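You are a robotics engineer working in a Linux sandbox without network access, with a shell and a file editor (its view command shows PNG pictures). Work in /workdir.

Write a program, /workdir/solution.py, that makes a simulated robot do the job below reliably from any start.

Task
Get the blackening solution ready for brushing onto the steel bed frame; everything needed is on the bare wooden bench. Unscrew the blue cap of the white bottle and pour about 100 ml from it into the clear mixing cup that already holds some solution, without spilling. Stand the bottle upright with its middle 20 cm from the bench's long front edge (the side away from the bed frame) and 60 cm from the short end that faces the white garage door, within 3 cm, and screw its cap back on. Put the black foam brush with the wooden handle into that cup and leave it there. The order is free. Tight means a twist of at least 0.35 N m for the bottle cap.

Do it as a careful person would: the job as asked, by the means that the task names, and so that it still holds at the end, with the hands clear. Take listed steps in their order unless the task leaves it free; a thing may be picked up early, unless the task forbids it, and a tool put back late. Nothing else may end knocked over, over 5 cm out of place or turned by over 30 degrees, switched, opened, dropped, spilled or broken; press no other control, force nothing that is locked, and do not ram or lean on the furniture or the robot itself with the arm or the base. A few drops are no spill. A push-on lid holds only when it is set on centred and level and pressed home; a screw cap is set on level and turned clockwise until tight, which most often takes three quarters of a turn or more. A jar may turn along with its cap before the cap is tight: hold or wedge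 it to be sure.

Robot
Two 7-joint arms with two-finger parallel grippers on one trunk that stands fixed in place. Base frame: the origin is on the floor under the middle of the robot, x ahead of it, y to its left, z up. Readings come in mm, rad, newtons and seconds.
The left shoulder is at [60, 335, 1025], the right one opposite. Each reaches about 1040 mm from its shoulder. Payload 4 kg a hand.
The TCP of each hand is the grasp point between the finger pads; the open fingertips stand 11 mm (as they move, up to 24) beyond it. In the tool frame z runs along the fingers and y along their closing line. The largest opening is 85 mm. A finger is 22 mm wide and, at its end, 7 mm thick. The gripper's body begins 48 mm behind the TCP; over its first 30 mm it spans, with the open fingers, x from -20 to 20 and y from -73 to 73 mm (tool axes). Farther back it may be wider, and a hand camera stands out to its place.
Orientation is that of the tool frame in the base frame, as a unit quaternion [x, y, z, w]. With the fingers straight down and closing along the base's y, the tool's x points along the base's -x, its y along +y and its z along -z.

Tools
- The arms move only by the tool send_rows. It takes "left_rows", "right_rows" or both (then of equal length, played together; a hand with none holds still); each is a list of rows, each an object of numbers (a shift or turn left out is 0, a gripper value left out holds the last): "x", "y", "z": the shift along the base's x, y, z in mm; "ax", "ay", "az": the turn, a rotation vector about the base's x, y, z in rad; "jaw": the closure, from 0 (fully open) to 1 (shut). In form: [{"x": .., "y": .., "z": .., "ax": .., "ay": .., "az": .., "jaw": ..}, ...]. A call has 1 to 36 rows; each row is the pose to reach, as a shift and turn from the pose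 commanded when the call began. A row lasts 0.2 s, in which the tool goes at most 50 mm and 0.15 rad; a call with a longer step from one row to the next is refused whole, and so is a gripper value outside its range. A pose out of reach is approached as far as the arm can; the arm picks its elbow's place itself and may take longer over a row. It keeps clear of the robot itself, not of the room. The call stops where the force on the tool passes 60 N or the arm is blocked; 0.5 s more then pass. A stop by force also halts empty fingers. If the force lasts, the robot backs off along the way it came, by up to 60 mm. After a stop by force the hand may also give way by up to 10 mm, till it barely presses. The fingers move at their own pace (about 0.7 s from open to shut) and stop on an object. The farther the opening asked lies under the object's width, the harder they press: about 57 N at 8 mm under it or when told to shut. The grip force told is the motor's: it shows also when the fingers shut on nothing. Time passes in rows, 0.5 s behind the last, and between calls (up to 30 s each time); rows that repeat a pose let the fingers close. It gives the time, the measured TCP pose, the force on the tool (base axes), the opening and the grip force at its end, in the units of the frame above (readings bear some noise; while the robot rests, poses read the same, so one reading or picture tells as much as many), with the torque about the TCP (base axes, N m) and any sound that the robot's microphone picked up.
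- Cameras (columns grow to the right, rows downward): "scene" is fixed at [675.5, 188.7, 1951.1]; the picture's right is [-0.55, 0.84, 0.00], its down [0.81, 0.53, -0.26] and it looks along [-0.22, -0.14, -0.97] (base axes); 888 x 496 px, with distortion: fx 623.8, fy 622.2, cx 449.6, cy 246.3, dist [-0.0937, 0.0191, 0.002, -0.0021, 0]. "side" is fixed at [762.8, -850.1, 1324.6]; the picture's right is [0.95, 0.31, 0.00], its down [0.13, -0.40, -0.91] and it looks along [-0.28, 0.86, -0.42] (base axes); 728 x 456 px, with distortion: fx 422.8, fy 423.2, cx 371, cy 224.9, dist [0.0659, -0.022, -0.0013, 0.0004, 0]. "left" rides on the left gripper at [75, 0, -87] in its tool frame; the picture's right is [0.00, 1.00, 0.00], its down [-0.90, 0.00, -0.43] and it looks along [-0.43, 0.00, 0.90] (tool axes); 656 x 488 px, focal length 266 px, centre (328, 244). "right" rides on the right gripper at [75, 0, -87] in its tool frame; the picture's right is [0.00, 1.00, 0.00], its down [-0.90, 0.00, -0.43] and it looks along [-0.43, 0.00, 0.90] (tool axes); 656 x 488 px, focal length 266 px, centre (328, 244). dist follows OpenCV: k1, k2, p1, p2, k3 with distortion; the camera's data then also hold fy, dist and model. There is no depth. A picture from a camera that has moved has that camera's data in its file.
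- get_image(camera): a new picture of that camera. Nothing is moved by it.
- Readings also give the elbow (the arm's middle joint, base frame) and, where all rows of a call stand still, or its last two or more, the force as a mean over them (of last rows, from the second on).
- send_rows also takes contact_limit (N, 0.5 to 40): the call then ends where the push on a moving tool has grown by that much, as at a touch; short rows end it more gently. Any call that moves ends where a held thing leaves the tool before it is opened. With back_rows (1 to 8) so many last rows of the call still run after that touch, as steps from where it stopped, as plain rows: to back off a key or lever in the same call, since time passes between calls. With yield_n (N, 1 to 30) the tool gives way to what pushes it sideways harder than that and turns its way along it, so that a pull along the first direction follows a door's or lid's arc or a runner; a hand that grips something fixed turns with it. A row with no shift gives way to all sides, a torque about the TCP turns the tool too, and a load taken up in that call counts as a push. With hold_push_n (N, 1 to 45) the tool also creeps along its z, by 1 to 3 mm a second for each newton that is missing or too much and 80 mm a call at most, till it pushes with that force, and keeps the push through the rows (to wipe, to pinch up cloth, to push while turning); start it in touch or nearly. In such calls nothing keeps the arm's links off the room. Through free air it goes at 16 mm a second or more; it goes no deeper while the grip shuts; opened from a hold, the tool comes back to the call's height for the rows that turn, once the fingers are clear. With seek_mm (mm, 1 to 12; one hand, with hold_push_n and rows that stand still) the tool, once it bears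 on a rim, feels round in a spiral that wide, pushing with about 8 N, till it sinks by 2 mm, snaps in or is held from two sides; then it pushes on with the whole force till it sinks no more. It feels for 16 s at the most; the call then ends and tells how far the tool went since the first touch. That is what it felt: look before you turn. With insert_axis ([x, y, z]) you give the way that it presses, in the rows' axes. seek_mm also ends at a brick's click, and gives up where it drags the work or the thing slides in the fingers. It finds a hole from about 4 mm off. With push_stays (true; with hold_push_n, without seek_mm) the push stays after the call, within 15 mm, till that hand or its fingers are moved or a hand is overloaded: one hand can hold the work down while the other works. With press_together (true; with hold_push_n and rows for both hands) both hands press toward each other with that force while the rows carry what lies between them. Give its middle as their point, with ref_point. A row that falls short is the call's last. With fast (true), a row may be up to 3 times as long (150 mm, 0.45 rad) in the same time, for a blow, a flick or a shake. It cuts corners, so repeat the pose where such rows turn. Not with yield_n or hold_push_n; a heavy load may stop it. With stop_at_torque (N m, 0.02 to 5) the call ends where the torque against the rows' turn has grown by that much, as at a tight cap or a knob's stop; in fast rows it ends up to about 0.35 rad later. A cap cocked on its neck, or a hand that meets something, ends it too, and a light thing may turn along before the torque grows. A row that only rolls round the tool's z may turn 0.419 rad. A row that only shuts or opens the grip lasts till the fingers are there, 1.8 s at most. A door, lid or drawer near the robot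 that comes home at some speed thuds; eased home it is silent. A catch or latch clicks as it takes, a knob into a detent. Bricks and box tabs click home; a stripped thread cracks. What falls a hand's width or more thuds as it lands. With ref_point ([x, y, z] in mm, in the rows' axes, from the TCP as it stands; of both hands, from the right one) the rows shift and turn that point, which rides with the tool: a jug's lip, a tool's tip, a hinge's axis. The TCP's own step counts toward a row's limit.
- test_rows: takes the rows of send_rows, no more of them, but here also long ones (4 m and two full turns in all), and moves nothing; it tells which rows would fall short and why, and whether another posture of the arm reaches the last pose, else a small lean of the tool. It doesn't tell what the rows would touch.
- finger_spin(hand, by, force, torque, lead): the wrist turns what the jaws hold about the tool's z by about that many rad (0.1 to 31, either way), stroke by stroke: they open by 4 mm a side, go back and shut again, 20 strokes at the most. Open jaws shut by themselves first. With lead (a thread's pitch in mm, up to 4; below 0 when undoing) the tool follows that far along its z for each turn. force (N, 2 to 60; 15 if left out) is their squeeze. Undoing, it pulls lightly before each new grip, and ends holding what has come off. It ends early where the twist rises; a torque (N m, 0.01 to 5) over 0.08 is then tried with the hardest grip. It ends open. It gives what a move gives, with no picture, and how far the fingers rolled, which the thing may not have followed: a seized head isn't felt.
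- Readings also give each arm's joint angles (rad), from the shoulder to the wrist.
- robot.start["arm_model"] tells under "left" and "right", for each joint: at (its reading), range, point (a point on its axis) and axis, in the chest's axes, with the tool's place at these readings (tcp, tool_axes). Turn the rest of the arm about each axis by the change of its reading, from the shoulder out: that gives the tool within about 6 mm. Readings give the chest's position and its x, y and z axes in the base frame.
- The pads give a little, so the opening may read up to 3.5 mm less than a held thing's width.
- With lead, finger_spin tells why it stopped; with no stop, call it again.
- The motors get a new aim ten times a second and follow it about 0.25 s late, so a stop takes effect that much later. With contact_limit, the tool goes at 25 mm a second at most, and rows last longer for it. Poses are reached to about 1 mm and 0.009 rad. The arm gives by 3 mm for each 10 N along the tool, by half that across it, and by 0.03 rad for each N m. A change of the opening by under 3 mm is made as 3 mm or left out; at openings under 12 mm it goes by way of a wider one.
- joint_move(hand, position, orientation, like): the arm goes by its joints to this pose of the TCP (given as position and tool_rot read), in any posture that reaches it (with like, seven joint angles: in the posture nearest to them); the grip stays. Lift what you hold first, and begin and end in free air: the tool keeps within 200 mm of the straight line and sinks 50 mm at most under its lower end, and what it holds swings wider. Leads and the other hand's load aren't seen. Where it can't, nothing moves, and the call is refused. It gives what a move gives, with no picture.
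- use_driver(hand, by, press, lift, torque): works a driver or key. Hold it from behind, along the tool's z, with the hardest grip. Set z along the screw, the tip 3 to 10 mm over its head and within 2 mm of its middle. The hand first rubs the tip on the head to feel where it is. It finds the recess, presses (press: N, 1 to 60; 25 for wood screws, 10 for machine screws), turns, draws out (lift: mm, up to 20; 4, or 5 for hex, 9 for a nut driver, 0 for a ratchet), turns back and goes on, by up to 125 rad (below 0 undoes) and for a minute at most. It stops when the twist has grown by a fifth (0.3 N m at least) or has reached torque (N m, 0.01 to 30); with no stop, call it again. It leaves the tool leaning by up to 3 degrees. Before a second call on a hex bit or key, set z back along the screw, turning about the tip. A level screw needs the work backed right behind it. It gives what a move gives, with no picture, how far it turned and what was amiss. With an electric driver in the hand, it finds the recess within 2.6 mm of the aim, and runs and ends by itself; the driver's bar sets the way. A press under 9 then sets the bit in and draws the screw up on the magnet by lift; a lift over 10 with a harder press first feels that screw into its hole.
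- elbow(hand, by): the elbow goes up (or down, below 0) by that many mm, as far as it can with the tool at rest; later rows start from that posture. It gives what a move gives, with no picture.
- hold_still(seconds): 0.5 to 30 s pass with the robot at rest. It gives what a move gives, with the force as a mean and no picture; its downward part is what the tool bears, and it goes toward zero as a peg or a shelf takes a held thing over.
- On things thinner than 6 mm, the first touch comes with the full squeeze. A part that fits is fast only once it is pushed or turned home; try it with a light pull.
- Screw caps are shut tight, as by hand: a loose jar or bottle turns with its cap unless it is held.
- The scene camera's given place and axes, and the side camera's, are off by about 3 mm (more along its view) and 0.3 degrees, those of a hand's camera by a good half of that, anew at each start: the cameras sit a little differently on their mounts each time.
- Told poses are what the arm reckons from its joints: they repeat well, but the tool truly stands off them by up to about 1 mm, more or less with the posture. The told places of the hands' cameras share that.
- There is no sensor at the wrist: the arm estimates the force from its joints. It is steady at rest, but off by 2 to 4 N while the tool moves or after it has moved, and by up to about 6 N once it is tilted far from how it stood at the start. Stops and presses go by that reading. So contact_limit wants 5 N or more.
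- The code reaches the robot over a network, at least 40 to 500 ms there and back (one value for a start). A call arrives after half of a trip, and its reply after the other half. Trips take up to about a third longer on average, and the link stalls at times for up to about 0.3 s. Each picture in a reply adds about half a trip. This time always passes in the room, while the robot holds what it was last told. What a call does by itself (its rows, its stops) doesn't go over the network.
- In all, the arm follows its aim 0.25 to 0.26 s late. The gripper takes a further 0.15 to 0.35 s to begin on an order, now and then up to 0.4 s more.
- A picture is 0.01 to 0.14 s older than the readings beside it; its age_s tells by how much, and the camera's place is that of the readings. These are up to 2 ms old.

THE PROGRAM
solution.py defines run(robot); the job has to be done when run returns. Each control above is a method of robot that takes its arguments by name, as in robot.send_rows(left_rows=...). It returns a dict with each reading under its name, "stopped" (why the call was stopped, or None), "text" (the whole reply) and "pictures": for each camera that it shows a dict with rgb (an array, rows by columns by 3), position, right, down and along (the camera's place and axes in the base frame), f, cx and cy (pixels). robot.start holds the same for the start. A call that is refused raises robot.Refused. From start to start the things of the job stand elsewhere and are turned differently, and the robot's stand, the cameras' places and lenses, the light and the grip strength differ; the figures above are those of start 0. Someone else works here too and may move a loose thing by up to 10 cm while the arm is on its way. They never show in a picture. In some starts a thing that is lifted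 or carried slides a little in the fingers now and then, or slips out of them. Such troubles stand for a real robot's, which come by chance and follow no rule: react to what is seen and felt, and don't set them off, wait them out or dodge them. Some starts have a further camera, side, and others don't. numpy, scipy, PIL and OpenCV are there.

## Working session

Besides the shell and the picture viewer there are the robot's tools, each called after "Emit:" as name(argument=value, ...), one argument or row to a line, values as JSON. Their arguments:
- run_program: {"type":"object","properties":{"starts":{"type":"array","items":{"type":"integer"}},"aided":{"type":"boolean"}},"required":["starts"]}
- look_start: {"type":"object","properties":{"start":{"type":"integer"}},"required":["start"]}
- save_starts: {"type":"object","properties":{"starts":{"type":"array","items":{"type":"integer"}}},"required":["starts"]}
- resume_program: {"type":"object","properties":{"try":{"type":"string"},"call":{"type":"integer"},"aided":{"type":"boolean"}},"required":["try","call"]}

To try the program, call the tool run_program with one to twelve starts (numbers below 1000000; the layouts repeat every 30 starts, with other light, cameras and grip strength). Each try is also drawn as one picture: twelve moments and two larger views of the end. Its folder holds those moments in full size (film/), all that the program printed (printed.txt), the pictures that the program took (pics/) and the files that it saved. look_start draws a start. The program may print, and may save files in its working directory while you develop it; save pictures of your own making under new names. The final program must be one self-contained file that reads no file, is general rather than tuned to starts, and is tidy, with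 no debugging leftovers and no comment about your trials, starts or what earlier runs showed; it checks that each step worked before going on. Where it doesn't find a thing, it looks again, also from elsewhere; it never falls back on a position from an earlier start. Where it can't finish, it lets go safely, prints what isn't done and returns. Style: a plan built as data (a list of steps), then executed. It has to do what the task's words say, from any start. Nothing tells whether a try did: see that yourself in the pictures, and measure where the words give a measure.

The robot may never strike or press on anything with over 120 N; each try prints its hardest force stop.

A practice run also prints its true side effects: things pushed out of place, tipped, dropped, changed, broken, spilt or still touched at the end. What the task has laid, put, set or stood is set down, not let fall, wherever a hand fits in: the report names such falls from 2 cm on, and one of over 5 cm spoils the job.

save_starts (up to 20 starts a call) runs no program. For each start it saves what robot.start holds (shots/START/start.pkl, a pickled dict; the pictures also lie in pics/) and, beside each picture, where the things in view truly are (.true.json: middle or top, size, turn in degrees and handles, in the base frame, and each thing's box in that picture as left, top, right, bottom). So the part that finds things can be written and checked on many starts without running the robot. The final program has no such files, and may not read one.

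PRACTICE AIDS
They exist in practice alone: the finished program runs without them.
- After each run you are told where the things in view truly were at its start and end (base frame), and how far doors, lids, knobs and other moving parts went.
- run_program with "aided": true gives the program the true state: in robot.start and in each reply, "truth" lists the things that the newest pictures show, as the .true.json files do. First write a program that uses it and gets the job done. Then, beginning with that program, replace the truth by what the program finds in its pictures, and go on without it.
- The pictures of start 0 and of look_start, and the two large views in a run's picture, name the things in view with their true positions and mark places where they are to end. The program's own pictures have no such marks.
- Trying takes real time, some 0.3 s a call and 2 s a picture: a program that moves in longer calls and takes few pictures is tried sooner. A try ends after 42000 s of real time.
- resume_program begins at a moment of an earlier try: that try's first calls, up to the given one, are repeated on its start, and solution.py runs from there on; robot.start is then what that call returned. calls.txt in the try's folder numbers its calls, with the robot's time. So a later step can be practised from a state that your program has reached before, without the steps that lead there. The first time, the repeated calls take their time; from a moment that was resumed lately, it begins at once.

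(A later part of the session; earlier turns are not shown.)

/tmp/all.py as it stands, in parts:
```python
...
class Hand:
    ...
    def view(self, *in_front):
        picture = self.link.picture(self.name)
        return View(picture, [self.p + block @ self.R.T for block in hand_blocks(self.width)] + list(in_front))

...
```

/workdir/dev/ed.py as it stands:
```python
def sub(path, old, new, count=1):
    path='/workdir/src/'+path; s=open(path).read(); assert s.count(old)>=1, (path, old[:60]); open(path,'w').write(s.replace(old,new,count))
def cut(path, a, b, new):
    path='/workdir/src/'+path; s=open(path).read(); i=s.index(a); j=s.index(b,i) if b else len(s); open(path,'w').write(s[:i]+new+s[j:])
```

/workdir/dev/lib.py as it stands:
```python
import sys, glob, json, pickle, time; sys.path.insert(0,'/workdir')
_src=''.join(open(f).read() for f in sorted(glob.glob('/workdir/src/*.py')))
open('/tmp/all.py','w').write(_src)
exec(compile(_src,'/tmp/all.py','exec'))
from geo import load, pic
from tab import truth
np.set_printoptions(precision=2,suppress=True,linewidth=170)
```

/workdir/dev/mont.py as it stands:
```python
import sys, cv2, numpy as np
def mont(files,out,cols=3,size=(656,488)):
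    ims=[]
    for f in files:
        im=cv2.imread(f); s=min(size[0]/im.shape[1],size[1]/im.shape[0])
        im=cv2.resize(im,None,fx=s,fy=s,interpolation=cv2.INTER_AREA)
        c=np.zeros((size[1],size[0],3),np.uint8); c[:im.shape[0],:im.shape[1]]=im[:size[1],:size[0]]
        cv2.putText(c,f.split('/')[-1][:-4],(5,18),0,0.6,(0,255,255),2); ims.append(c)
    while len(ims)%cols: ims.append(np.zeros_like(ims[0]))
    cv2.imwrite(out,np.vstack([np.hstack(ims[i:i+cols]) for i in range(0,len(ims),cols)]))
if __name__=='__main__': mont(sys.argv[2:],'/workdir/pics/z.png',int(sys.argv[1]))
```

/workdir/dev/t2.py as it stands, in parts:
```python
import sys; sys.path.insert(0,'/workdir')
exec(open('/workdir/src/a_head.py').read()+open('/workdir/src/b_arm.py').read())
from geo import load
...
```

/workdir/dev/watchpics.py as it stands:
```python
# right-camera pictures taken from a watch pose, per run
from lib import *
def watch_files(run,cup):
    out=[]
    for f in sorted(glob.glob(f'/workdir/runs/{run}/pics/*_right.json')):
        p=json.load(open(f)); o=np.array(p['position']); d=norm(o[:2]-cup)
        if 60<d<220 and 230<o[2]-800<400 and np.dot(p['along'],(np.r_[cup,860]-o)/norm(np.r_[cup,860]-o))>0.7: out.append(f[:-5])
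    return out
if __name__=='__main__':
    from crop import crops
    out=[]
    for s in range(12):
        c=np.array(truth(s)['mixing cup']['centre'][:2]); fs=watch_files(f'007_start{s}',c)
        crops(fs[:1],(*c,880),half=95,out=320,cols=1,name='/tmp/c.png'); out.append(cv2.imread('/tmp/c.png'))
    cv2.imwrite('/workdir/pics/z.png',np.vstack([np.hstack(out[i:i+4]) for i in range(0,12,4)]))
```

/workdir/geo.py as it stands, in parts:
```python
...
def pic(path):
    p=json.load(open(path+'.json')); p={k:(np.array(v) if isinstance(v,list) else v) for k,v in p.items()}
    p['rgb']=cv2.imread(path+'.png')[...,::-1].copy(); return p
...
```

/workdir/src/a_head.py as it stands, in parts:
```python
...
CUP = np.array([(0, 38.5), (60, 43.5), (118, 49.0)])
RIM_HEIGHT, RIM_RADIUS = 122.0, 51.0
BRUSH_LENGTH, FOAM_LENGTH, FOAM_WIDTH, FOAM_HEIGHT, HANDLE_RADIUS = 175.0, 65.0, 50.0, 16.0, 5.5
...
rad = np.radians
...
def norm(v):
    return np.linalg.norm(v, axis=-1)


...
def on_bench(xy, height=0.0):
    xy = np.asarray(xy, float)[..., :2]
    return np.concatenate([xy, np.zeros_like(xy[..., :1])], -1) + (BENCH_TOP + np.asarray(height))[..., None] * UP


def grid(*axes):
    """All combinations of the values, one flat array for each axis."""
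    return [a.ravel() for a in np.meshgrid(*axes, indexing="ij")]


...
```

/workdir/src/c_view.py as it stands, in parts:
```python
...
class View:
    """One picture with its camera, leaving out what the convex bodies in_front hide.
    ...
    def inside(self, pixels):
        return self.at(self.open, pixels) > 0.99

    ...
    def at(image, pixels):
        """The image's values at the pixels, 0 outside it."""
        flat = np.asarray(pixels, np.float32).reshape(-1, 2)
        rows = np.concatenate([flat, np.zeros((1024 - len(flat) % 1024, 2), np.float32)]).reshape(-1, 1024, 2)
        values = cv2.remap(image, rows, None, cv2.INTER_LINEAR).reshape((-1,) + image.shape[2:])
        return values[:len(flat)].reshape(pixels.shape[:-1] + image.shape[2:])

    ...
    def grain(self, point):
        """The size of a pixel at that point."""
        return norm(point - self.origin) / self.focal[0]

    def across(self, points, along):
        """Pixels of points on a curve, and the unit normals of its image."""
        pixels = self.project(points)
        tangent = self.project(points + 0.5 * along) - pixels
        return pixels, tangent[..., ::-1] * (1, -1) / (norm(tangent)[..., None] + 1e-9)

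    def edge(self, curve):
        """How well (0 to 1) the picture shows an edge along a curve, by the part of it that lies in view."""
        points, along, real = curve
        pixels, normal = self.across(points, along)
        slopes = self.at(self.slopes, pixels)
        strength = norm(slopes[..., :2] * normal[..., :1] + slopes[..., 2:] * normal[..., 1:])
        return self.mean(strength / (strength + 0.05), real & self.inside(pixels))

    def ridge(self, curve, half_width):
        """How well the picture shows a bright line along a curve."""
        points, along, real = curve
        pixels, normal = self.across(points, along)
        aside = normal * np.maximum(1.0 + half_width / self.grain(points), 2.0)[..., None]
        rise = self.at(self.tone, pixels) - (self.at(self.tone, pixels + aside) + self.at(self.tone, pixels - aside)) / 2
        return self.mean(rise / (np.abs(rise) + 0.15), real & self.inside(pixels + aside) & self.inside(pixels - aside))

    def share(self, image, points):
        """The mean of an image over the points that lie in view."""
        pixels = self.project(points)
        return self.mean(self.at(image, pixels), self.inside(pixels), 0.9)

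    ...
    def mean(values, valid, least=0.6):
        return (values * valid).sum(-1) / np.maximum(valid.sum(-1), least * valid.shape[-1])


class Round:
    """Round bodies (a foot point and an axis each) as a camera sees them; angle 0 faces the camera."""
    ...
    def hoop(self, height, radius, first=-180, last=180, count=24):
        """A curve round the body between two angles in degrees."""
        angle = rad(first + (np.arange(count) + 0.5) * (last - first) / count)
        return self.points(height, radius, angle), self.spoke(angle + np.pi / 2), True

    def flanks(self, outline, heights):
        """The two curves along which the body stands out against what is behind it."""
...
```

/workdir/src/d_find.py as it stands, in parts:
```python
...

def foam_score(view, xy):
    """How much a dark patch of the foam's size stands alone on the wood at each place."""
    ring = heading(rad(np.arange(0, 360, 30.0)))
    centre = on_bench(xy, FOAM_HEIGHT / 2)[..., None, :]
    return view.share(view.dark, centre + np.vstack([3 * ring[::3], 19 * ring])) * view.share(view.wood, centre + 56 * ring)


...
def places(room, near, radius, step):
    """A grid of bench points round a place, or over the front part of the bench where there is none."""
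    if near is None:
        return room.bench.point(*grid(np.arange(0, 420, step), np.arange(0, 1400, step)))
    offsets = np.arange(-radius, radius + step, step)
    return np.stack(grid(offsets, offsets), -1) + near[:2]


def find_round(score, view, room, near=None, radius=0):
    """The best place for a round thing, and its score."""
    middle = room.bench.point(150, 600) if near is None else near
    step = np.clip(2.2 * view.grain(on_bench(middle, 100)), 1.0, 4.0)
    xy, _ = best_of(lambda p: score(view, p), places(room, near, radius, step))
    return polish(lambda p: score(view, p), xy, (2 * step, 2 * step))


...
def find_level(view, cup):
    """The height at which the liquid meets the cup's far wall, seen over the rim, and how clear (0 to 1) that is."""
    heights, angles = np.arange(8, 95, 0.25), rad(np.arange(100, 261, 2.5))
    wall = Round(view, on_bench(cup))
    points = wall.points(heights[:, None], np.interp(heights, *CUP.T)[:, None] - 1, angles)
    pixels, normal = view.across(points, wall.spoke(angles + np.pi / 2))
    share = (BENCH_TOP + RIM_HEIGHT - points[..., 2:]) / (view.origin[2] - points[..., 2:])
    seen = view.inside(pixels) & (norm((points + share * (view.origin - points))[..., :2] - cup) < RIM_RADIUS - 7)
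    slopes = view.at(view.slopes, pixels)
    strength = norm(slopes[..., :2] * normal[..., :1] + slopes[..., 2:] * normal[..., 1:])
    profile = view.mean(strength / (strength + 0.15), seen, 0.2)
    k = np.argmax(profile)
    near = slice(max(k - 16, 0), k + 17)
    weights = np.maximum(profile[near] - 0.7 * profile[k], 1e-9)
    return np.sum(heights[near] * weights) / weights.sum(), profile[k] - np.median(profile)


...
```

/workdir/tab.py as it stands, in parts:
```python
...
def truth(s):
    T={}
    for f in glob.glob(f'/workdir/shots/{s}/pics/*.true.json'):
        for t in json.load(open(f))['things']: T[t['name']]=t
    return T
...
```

```bash
cd /workdir/dev && python3 - <<'E'
from ed import *
sub('a_head.py',"RIM_HEIGHT, RIM_RADIUS = 122.0, 51.0","RIM_HEIGHT, RIM_RADIUS = 123.0, 52.0")
cut('c_view.py','    def edge(self, curve):','    def ridge(self','''    def contrast(self, pixels, normal):
        """How fast the colour changes at the pixels, along the normals."""
        slopes = self.at(self.slopes, pixels)
        return norm(slopes[..., :2] * normal[..., :1] + slopes[..., 2:] * normal[..., 1:])

    def edge(self, curve):
        """How well (0 to 1) the picture shows an edge along a curve, by the part of it that lies in view."""
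        points, along, real = curve
        pixels, normal = self.across(points, along)
        strength = self.contrast(pixels, normal)
        return self.mean(strength / (strength + 0.05), real & self.inside(pixels))

    def band(self, curve, half_width):
        """How well the picture shows edges on both sides of a curve."""
        points, along, real = curve
        pixels, normal = self.across(points, along)
        aside = normal * (half_width / self.grain(points))[..., None]
        strength = np.sqrt(self.contrast(pixels + aside, normal) * self.contrast(pixels - aside, normal))
        return self.mean(strength / (strength + 0.1), real & self.inside(pixels + aside) & self.inside(pixels - aside))

''')
sub('d_find.py','''    slopes = view.at(view.slopes, pixels)
    strength = norm(slopes[..., :2] * normal[..., :1] + slopes[..., 2:] * normal[..., 1:])
''','''    strength = view.contrast(pixels, normal)
''')
sub('d_find.py','''def foam_score(''','''def rim_score(view, xy):
    """How well the cup fits each place, for a camera that looks into it from nearby."""
    cup = Round(view, on_bench(xy))
    height, angle = grid((60, 80, 100), rad(np.arange(140, 221, 20.0)))
    wall = 1 - view.share(view.wood, cup.points(height, np.interp(height, *CUP.T), angle))
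    rim = cup.hoop(RIM_HEIGHT, RIM_RADIUS, count=36)
    return wall * (0.7 * view.band(rim, 2.0) + 0.35 * view.ridge(rim, 3.0)
                   + 0.2 * view.edge(cup.flanks(CUP, np.arange(10.0, 60, 5))))


def foam_score(''')
E
cat > c5.py <<'E'
from lib import *
from watchpics import watch_files
for s in range(12):
    c=np.array(truth(s)['mixing cup']['centre'][:2]); fs=watch_files(f'007_start{s}',c)
    for f in fs[:1]+fs[len(fs)//2:][:1]+fs[-2:]:
        v=View(pic(f)); xy,val=find_round(rim_score,v,None,c,20)
        P=places(None,c,120,2.5); vals=np.concatenate([rim_score(v,P[i:i+3000]) for i in range(0,len(P),3000)]); far=norm(P-xy)>20
        print(s,f[-9:-6],xy-c,'%.2f'%val,'junk %.2f'%vals[far].max(),P[far][vals[far].argmax()]-c, 'lvl %.1f %.2f'%find_level(v,xy))
E
python3 c5.py
```

```text
0 050 [-1.45  0.11] 0.77 junk 0.28 [  0.  102.5] lvl 26.2 0.53
0 068 [-1.33  0.11] 0.82 junk 0.27 [-62.5 -82.5] lvl 25.2 0.55
0 090 [-1.78  0.01] 0.66 junk 0.29 [  7.5 102.5] lvl 46.8 0.43
0 094 [-1.34  0.14] 0.80 junk 0.29 [  2.5 105. ] lvl 46.5 0.42
1 060 [-0.4  -1.76] 0.66 junk 0.28 [-90.   5.] lvl 23.7 0.54
1 078 [-0.66 -0.82] 0.59 junk 0.29 [-87.5  42.5] lvl 22.8 0.55
1 099 [-0.52 -1.29] 0.61 junk 0.38 [-120.   -12.5] lvl 42.0 0.26
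1 102 [-0.24 -1.41] 0.66 junk 0.31 [-110.   40.] lvl 43.6 0.47
2 058 [-0.54 -5.45] 0.57 junk 0.27 [-120.  -102.5] lvl 21.5 0.61
2 073 [ 0.55 -5.53] 0.58 junk 0.32 [80.  67.5] lvl 21.1 0.62
2 093 [ 0.8  -5.66] 0.58 junk 0.30 [72.5 67.5] lvl 40.6 0.46
2 096 [-0.2  -5.54] 0.58 junk 0.26 [-120.  -102.5] lvl 38.6 0.56
3 065 [3.09 3.84] 0.77 junk 0.24 [22.5 22.5] lvl 25.3 0.57
3 101 [3.4  3.82] 0.77 junk 0.24 [20. 15.] lvl 25.3 0.56
3 101 [3.4  3.82] 0.77 junk 0.24 [20. 15.] lvl 25.3 0.56
3 119 [3.16 3.68] 0.78 junk 0.24 [ 0.  32.5] lvl 25.4 0.56
4 064 [3.57 0.45] 0.66 junk 0.26 [10. 20.] lvl 25.4 0.59
4 096 [3.88 0.68] 0.66 junk 0.26 [ 2.5 27.5] lvl 25.3 0.58
4 096 [3.88 0.68] 0.66 junk 0.26 [ 2.5 27.5] lvl 25.3 0.58
4 110 [3.9  0.47] 0.65 junk 0.25 [-2.5 20. ] lvl 25.4 0.58
5 061 [-0.    0.63] 0.75 junk 0.27 [62.5 72.5] lvl 24.8 0.60
5 108 [0.33 0.59] 0.79 junk 0.26 [ 0. 30.] lvl 24.3 0.62
5 131 [0.3  0.71] 0.78 junk 0.29 [62.5 82.5] lvl 45.7 0.49
5 135 [0.2  0.59] 0.78 junk 0.26 [ 2.5 22.5] lvl 44.2 0.55
6 062 [1.98 2.42] 0.81 junk 0.31 [12.5 20. ] lvl 24.0 0.59
6 098 [1.84 2.22] 0.81 junk 0.31 [12.5 20. ] lvl 24.0 0.60
6 098 [1.84 2.22] 0.81 junk 0.31 [12.5 20. ] lvl 24.0 0.60
6 115 [1.81 2.32] 0.80 junk 0.30 [12.5 20. ] lvl 24.0 0.60
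7 023 [ 2.02 -4.06] 0.80 junk 0.27 [ 20. -15.] lvl 24.3 0.52
7 064 [ 4.03 -1.43] 0.52 junk 0.31 [-12.5  15. ] lvl 22.4 0.59
7 105 [ 2.12 -3.87] 0.72 junk 0.28 [-5.  27.5] lvl 39.8 0.49
7 107 [ 1.93 -4.02] 0.71 junk 0.28 [ 0.  17.5] lvl 39.8 0.50
8 060 [3.85 1.04] 0.74 junk 0.25 [27.5  0. ] lvl 25.6 0.53
8 096 [3.42 2.06] 0.75 junk 0.21 [-115.  -117.5] lvl 24.5 0.59
8 096 [3.42 2.06] 0.75 junk 0.21 [-115.  -117.5] lvl 24.5 0.59
8 113 [3.68 1.91] 0.74 junk 0.24 [-117.5 -117.5] lvl 24.5 0.59
9 048 [ 1.48 -1.2 ] 0.66 junk 0.25 [-102.5  -87.5] lvl 23.5 0.62
9 093 [ 1.67 -1.11] 0.67 junk 0.25 [17.5 12.5] lvl 23.5 0.61
9 179 [-0.31 -1.74] 0.29 junk 0.30 [ 15.  -47.5] lvl 28.1 0.07
9 182 [-1.6  -2.08] 0.62 junk 0.33 [80. 80.] lvl 44.3 0.03
10 059 [1.08 0.52] 0.70 junk 0.26 [-107.5 -102.5] lvl 22.9 0.60
10 075 [0.78 0.26] 0.72 junk 0.28 [87.5 87.5] lvl 23.2 0.61
10 095 [0.97 0.31] 0.72 junk 0.31 [ 17.5 120. ] lvl 45.3 0.45
10 099 [0.97 0.31] 0.73 junk 0.27 [-5.  22.5] lvl 42.3 0.50
11 063 [-4.18  0.73] 0.83 junk 0.26 [12.5 12.5] lvl 23.3 0.51
11 083 [-4.23  0.36] 0.81 junk 0.31 [-75.  70.] lvl 23.5 0.51
11 176 [-1.77  0.5 ] 0.32 junk 0.29 [  0. 100.] lvl 16.6 0.03
11 179 [-2.81 -0.63] 0.64 junk 0.29 [ 95.  -67.5] lvl 47.4 0.12
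```

```bash
cd /workdir && for s in 0 1 2 5 7 10 11; do echo "== $s"; grep -E "^    (level|t [0-9.]+ tilt)" runs/007_start$s/printed.txt | awk 'NR<=2{print;next} {a[NR]=$0} END{for(i=NR-6;i<=NR;i++) if(i>2) print a[i]}'; done
```

```text
== 0
    level 25.38 clear 0.53
    t 127.3 tilt 56.0 holds 509 level 24.12 clear 0.56 ml -6.2 cup 0.71
    t 142.3 tilt 83.2 holds 257 level 24.27 clear 0.56 ml -5.5 cup 0.71
    t 143.9 tilt 84.9 holds 229 level 26.80 clear 0.54 ml 7.0 cup 0.69
    t 145.9 tilt 86.6 holds 201 level 27.13 clear 0.48 ml 8.6 cup 0.72
    t 149.5 tilt 86.6 holds 201 level 31.33 clear 0.48 ml 29.7 cup 0.71
    t 156.9 tilt 90.9 holds 132 level 42.32 clear 0.46 ml 86.5 cup 0.71
    t 162.0 tilt 91.6 holds 121 level 46.18 clear 0.43 ml 107.1 cup 0.68
    t 167.2 tilt 0.4 holds 541 level 45.75 clear 0.42 ml 104.8 cup 0.71
== 1
    level 22.20 clear 0.57
    t 134.3 tilt 55.9 holds 510 level 22.48 clear 0.57 ml 1.4 cup 0.63
    t 146.7 tilt 83.0 holds 260 level 22.99 clear 0.52 ml 3.8 cup 0.61
    t 148.0 tilt 84.9 holds 230 level 23.05 clear 0.47 ml 4.2 cup 0.59
    t 149.3 tilt 86.9 holds 196 level 26.02 clear 0.38 ml 18.7 cup 0.60
    t 152.4 tilt 86.9 holds 196 level 31.59 clear 0.41 ml 46.6 cup 0.61
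    t 158.4 tilt 90.1 holds 145 level 36.75 clear 0.47 ml 73.0 cup 0.57
    t 163.8 tilt 91.5 holds 123 level 41.31 clear 0.40 ml 96.8 cup 0.58
    t 168.6 tilt 0.5 holds 541 level 42.79 clear 0.49 ml 104.6 cup 0.64
== 2
    level 20.24 clear 0.61
    t 126.0 tilt 56.1 holds 509 level 20.81 clear 0.59 ml 2.8 cup 0.50
    t 134.9 tilt 79.7 holds 315 level 20.40 clear 0.61 ml 0.8 cup 0.54
    t 136.0 tilt 81.4 holds 288 level 20.27 clear 0.63 ml 0.1 cup 0.56
    t 137.2 tilt 83.5 holds 253 level 23.78 clear 0.55 ml 17.2 cup 0.56
    t 140.1 tilt 83.5 holds 253 level 24.58 clear 0.59 ml 21.1 cup 0.55
    t 146.8 tilt 88.1 holds 177 level 33.85 clear 0.50 ml 67.6 cup 0.58
    t 151.9 tilt 90.1 holds 144 level 40.18 clear 0.49 ml 100.3 cup 0.59
    t 156.3 tilt 0.4 holds 541 level 37.47 clear 0.56 ml 86.2 cup 0.51
== 5
    level 23.49 clear 0.60
    t 178.3 tilt 55.9 holds 510 level 23.18 clear 0.62 ml -1.5 cup 0.33
    t 195.0 tilt 84.9 holds 230 level 23.19 clear 0.63 ml -1.4 cup 0.44
    t 196.8 tilt 86.5 holds 202 level 23.17 clear 0.62 ml -1.5 cup 0.43
    t 198.4 tilt 88.5 holds 169 level 25.14 clear 0.57 ml 8.1 cup 0.40
    t 202.1 tilt 88.4 holds 172 level 26.59 clear 0.56 ml 15.3 cup 0.41
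    t 210.2 tilt 94.1 holds 86 level 41.55 clear 0.51 ml 91.8 cup 0.41
    t 215.3 tilt 94.6 holds 80 level 44.82 clear 0.49 ml 109.1 cup 0.40
    t 220.5 tilt 0.3 holds 541 level 43.13 clear 0.55 ml 100.1 cup 0.30
== 7
    level 20.13 clear 0.58
    t 111.6 tilt 56.0 holds 509 level 20.72 clear 0.56 ml 2.9 cup 0.64
    t 121.7 tilt 81.6 holds 284 level 20.22 clear 0.59 ml 0.4 cup 0.69
    t 122.8 tilt 83.2 holds 257 level 20.19 clear 0.59 ml 0.3 cup 0.69
    t 124.0 tilt 84.7 holds 232 level 26.23 clear 0.50 ml 29.8 cup 0.69
    t 126.9 tilt 84.7 holds 232 level 27.17 clear 0.49 ml 34.5 cup 0.69
    t 133.2 tilt 89.1 holds 160 level 36.06 clear 0.51 ml 79.4 cup 0.69
    t 137.9 tilt 90.2 holds 143 level 40.71 clear 0.49 ml 103.6 cup 0.69
    t 142.1 tilt 0.3 holds 541 level 35.63 clear 0.50 ml 77.2 cup 0.61
== 10
    level 22.18 clear 0.60
    t 142.9 tilt 55.9 holds 510 level 22.35 clear 0.60 ml 0.8 cup 0.44
    t 156.1 tilt 80.0 holds 310 level 22.00 clear 0.61 ml -0.9 cup 0.54
    t 157.9 tilt 81.4 holds 287 level 23.46 clear 0.55 ml 6.3 cup 0.58
    t 160.3 tilt 83.3 holds 256 level 23.98 clear 0.51 ml 8.8 cup 0.60
    t 164.3 tilt 83.3 holds 257 level 27.28 clear 0.49 ml 25.1 cup 0.58
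    t 172.2 tilt 87.6 holds 184 level 39.22 clear 0.46 ml 85.9 cup 0.61
    t 178.0 tilt 88.5 holds 169 level 44.37 clear 0.45 ml 113.1 cup 0.61
    t 183.4 tilt 0.3 holds 541 level 41.36 clear 0.50 ml 97.1 cup 0.50
== 11
    level 22.53 clear 0.51
    t 141.4 tilt 55.9 holds 510 level 22.16 clear 0.51 ml -1.8 cup 0.51
    t 154.4 tilt 81.4 holds 287 level 22.26 clear 0.51 ml -1.3 cup 0.46
    t 156.0 tilt 83.0 holds 261 level 22.22 clear 0.51 ml -1.5 cup 0.47
    t 157.5 tilt 84.9 holds 228 level 24.59 clear 0.46 ml 10.1 cup 0.42
    t 161.1 tilt 84.9 holds 228 level 26.70 clear 0.42 ml 20.5 cup 0.42
    t 168.6 tilt 89.6 holds 153 level 38.53 clear 0.42 ml 80.6 cup 0.41
    t 174.0 tilt 91.2 holds 127 level 45.65 clear 0.39 ml 118.2 cup 0.42
    t 178.9 tilt 0.1 holds 541 level 42.94 clear 0.45 ml 103.8 cup 0.51
```

```bash
cd /workdir && for s in 0 7 8; do echo "== $s"; grep -vE "travel|tilt|far " runs/007_start$s/printed.txt | cut -c1-170 | head -42; ls runs/007_start$s/pics/*left.png | xargs -n1 basename | tr '\n' ' '; echo; done
```

```text
== 0
    t 0 ===== find the bench and the things on it
    bench [454.72 548.6 ] -0.0012376476014041883
    t 0 ===== unscrew the cap
    t 20 bottle close [607.23 -17.99] 0.59
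    t 23 bottle close [600.6  -17.44] 0.60
    work cost here 0.69 [601.06 -18.36   0.92   0.  ]
    cap seen at [  1.17   1.33 158.64] 0.82
    top [601.49 -18.65] 0.81 [601.06 -18.36]
    top [599.67 -19.82] 0.83 [601.06 -18.36]
    spin {'by': -14.0, 'torque': 1.5, 'lead': -3.0} [601.5 -19.1 989.4] 32.8 [ 0.33  0.89 -0.58  0.75  0.43  1.59  2.6 ] fingers rolled: -11.694 | strokes: 4 | stopped: i
    top [599.81 -19.06] 0.87 [600.58 -19.23]
    t 100 ===== pour 100 ml into the cup
    pour plan cost 0.64 yaw -59 side -1 [   0.18    0.29    0.29    1.     47.08 -111.03  264.36   -0.      0.71   -0.7 ]
    joint_move refused [-0.46  0.49 -0.06  0.94  0.03  1.71  2.37] [ 0.55  1.02 -0.    0.44 -0.69  1.28  1.38]
    posture off [ 0.49  1.02 -0.27  0.46 -0.44  1.23  1.34] [ 0.55  1.02 -0.    0.44 -0.69  1.28  1.38]
    t 123 cup close [561.3  337.74] 0.70
    level 25.38 clear 0.53
    t 167 ===== screw the cap back on
    work cost here inf [499.52 301.16 148.12  -1.05]
    work spot [548.99 -41.52  -0.    -1.13]
    top [546.87 -43.3 ] 0.86 [548.97 -41.8 ]
    top [546.61 -43.35] 0.83 [546.87 -43.3 ]
    seek [548.6 -43.7 974. ] [-0.2  2.6  8. ] None 0.1, -212.0, 1357.0] | right joints allow a turn about the tool's z of: [6.283, -0.873] | the right tool went since the
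    spin {'by': 14.0, 'torque': 0.55, 'lead': 3.0} [549.5 -43.7 970.3] 48.5 [ 0.62  0.68  0.2   1.13 -0.13  1.36 -0.02] fingers rolled: 8.779 | strokes: 6 | stopped: the 
    cap seen at [  2.51   0.48 158.64] 0.79
    t 288 ===== stand the bottle in its place
    t 300 bottle close [656.12 -50.67] 0.64
    t 314 ===== put the brush into the cup
    brush direct 0.00 right [-72.     0.    18.35] [ 0.  0. -1.] [1. 0. 0.]
    t 326 brush close [ 608.74 -308.58    3.78] 0.65
    t 329 brush close [ 613.92 -303.82    3.78] 0.17
    brush direct 0.00 right [-72.     0.    18.35] [ 0.  0. -1.] [1. 0. 0.]
    t 340 brush close [ 608.99 -307.7     3.79] 0.62
    t 343 brush close [ 614.19 -305.01    3.77] 0.18
    brush direct 0.00 right [-72.     0.    18.35] [ 0.  0. -1.] [1. 0. 0.]
    t 356 brush close [ 610.24 -306.79    3.79] 0.46
    brush direct 0.00 right [-72.     0.    18.35] [ 0.  0. -1.] [1. 0. 0.]
    t 367 brush close [ 610.13 -307.33    3.78] 0.53
    t 370 brush close [ 605.47 -310.85    3.79] 0.16
Trying to put the brush into the cup: the brush could not be picked up.
    t 375 ===== put the brush into the cup
    brush direct 0.00 right [-72.     0.    18.35] [ 0.  0. -1.] [1. 0. 0.]
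000_left.png 002_left.png 012_left.png 014_left.png 018_left.png 019_left.png 041_left.png 076_left.png 079_left.png 082_left.png 087_left.png 092_left.png 095_left.png 103_left.png 110_left.png 119_left.png 122_left.png 127_left.png 133_left.png 138_left.png 181_left.png 220_left.png 261_left.png 300_left.png 
== 7
    t 0 ===== find the bench and the things on it
    bench [506.29 554.92] 0.00018783926371537872
    t 0 ===== unscrew the cap
    t 18 bottle close [588.19 -83.85] 0.65
    t 20 bottle close [587.54 -83.08] 0.69
    work cost here 0.04 [586.82 -82.09   0.71  -0.09]
    cap seen at [ -1.33  -1.58 156.07] 0.85
    top [587.08 -84.43] 0.81 [586.82 -82.09]
    top [585.22 -83.67] 0.83 [586.82 -82.09]
    spin {'by': -14.0, 'torque': 1.5, 'lead': -3.0} [585.7 -83.2 988.7] 32.7 [ 0.17  0.77 -0.62  1.02  0.42  1.46  2.55] fingers rolled: -11.694 | strokes: 4 | stopped: i
    top [586.14 -83.33] 0.89 [586.15 -84.05]
    t 96 ===== pour 100 ml into the cup
    pour plan cost 0.32 yaw 29 side 1 [  0.17   0.15   0.15   1.    53.56 -84.45 277.49  -0.08   0.65  -0.76]
    t 108 cup close [556.67 114.23] 0.67
    level 20.13 clear 0.58
    t 142 ===== screw the cap back on
    work cost here inf [520.2  176.71 147.6    0.52]
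    work spot [581.41 -95.07   0.     0.17]
    top [581.21 -94.84] 0.75 [580.56 -94.11]
    top [581.5  -94.73] 0.78 [581.21 -94.84]
    seek [581.2 -95.  982.3] [-1.5  0.4  8.4] None 06.0, -234.0, 1352.1] | right joints allow a turn about the tool's z of: [4.712, -0.524] | the right tool went since th
    spin {'by': 14.0, 'torque': 0.55, 'lead': 3.0} [581.  -95.9 978.6] 48.9 [ 0.45  0.69  0.06  1.08 -0.04  1.39  0.55] fingers rolled: 9.076 | strokes: 5 | stopped: the 
    cap seen at [ -0.83  -1.74 156.52] 0.87
    t 243 ===== stand the bottle in its place
    t 254 bottle close [707.87 -46.14] 0.73
    t 266 ===== put the brush into the cup
    brush direct 0.20 right [-70.01   0.    20.19] [-0.22  0.   -0.97] [-0.97 -0.    0.22]
    t 272 brush close [ 695.41 -273.43    3.95] 0.92
    t 274 brush close [ 704.11 -265.55    3.95] 0.29
    brush direct 0.20 right [-70.01   0.    20.19] [-0.22  0.   -0.97] [-0.97 -0.    0.22]
    t 284 brush close [ 695.97 -272.73    3.95] 0.91
    t 286 brush close [ 704.47 -264.64    3.92] 0.27
    brush direct 0.20 right [-70.01   0.    20.19] [-0.22  0.   -0.97] [-0.97 -0.    0.22]
    t 297 brush close [ 695.92 -272.71    3.95] 0.92
    t 300 brush close [ 706.33 -263.02    3.94] 0.26
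    brush direct 0.20 right [-70.01   0.    20.19] [-0.22  0.   -0.97] [-0.97 -0.    0.22]
    t 311 brush close [ 695.81 -273.13    3.95] 0.92
    t 314 brush close [ 706.12 -263.15    3.94] 0.26
Trying to put the brush into the cup: the brush could not be picked up.
    t 319 ===== put the brush into the cup
    brush direct 0.20 right [-70.01   0.    20.19] [-0.22  0.   -0.97] [-0.97 -0.    0.22]
    t 326 brush close [ 695.51 -273.1     3.95] 0.91
000_left.png 002_left.png 011_left.png 013_left.png 017_left.png 018_left.png 041_left.png 071_left.png 075_left.png 079_left.png 084_left.png 087_left.png 094_left.png 101_left.png 110_left.png 113_left.png 118_left.png 123_left.png 128_left.png 167_left.png 204_left.png 241_left.png 278_left.png 
== 8
    t 0 ===== find the bench and the things on it
    bench [553.08 549.81] -0.0005012507283640775
    t 0 ===== unscrew the cap
    t 18 bottle close [762.03  84.48] 0.72
    t 21 bottle close [759.94  84.61] 0.70
    work cost here inf [759.66  84.37   1.22   0.  ]
    work spot [ 627.7  -220.22   -0.     -0.09]
    cap seen at [  1.64   1.16 155.41] 0.75
    top [ 631.47 -219.61] 0.83 [ 627.74 -221.18]
    top [ 627.83 -221.81] 0.86 [ 627.74 -221.18]
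    spin {'by': -14.0, 'torque': 1.5, 'lead': -3.0} [ 628.1 -220.5  989.7] 32.7 [-0.06  0.75 -0.56  1.03  0.37  1.44  2.59] fingers rolled: -11.694 | strokes: 4 | stopped
    top [ 627.92 -220.28] 0.90 [ 629.65 -220.71]
    t 113 ===== pour 100 ml into the cup
    pour plan cost 0.24 yaw -50 side 1 [  0.07   0.15   0.15   1.   -86.68 -49.86 277.49   0.65   0.06  -0.76]
    t 139 cup close [632.64 342.43] 0.25
Trying to pour 100 ml into the cup: the cup is not where it was.
    t 147 ===== pour 100 ml into the cup
    pour plan cost 0.17 yaw -29 side 1 [  0.02   0.14   0.15   1.   -64.41 -76.49 277.49   0.59   0.28  -0.76]
    t 161 cup close [632.42 343.28] 0.25
Trying to pour 100 ml into the cup: the cup is not where it was.
    t 168 ===== pour 100 ml into the cup
    pour plan cost 0.17 yaw -29 side 1 [  0.02   0.14   0.15   1.   -64.41 -76.49 277.49   0.59   0.28  -0.76]
    t 182 cup close [632.1  343.15] 0.24
Trying to pour 100 ml into the cup: the cup is not where it was.
    t 188 ===== pour 100 ml into the cup
    pour plan cost 0.17 yaw -29 side 1 [  0.02   0.14   0.15   1.   -64.41 -76.49 277.49   0.59   0.28  -0.76]
    t 204 cup close [632.63 343.32] 0.25
Trying to pour 100 ml into the cup: the cup is not where it was.
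    t 211 ===== screw the cap back on
    work cost here inf [664.63 406.49 147.6   -0.53]
    work spot [ 627.71 -190.22   -0.     -0.87]
    top [ 630.25 -191.35] 0.90 [ 628.63 -190.  ]
    top [ 630.32 -191.24] 0.90 [ 630.25 -191.35]
    seek [ 628.8 -192.4  970.9] [ 3.2 -2.9  7.7] None w: [331.9, -283.0, 1342.0] | right joints allow a turn about the tool's z of: [6.109, -0.698] | the right tool went 
    spin {'by': 14.0, 'torque': 0.55, 'lead': 3.0} [ 661.9 -224.   966.6] 0.0 [ 0.53  0.91  0.97  0.93 -0.7   1.59 -2.71] fingers rolled: 5.411 | strokes: 2 | stopped: th
    cap seen at [  7.55  -3.19 165.72] 0.23
Trying to screw the cap back on: the cap has not gone home.
    t 299 ===== screw the cap back on
    work cost here 0.08 [ 628.42 -189.79    1.18   -0.87]
    top [ 632.17 -178.66] 0.17 [ 628.42 -189.79]
Trying to screw the cap back on: the top is not to be seen under the hand.
    t 315 ===== screw the cap back on
000_left.png 002_left.png 011_left.png 013_left.png 017_left.png 022_left.png 029_left.png 030_left.png 054_left.png 066_left.png 072_left.png 084_left.png 090_left.png 101_left.png 107_left.png 118_left.png 125_left.png 132_left.png 141_left.png 144_left.png 149_left.png 150_left.png 158_left.png 166_left.png 174_left.png 182_left.png 187_left.png 188_left.png 198_left.png 200_left.png 208_left.png 215_left.png 217_left.png 225_left.png 232_left.png 234_left.png 242_left.png 290_left.png 315_left.png 346_left.png 374_left.png 
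```

```bash
cd /workdir && python3 - <<'E'
import sys; sys.path.insert(0,'dev')
from mont import mont
f=lambda s,n:f'runs/007_start{s}/pics/{n:03d}_left.png'
mont([f(0,n) for n in (18,41,87,103,110,133)]+[f(8,n) for n in (17,54,132)],'pics/z.png',3,(440,327))
E
```

```text
(no output)
```

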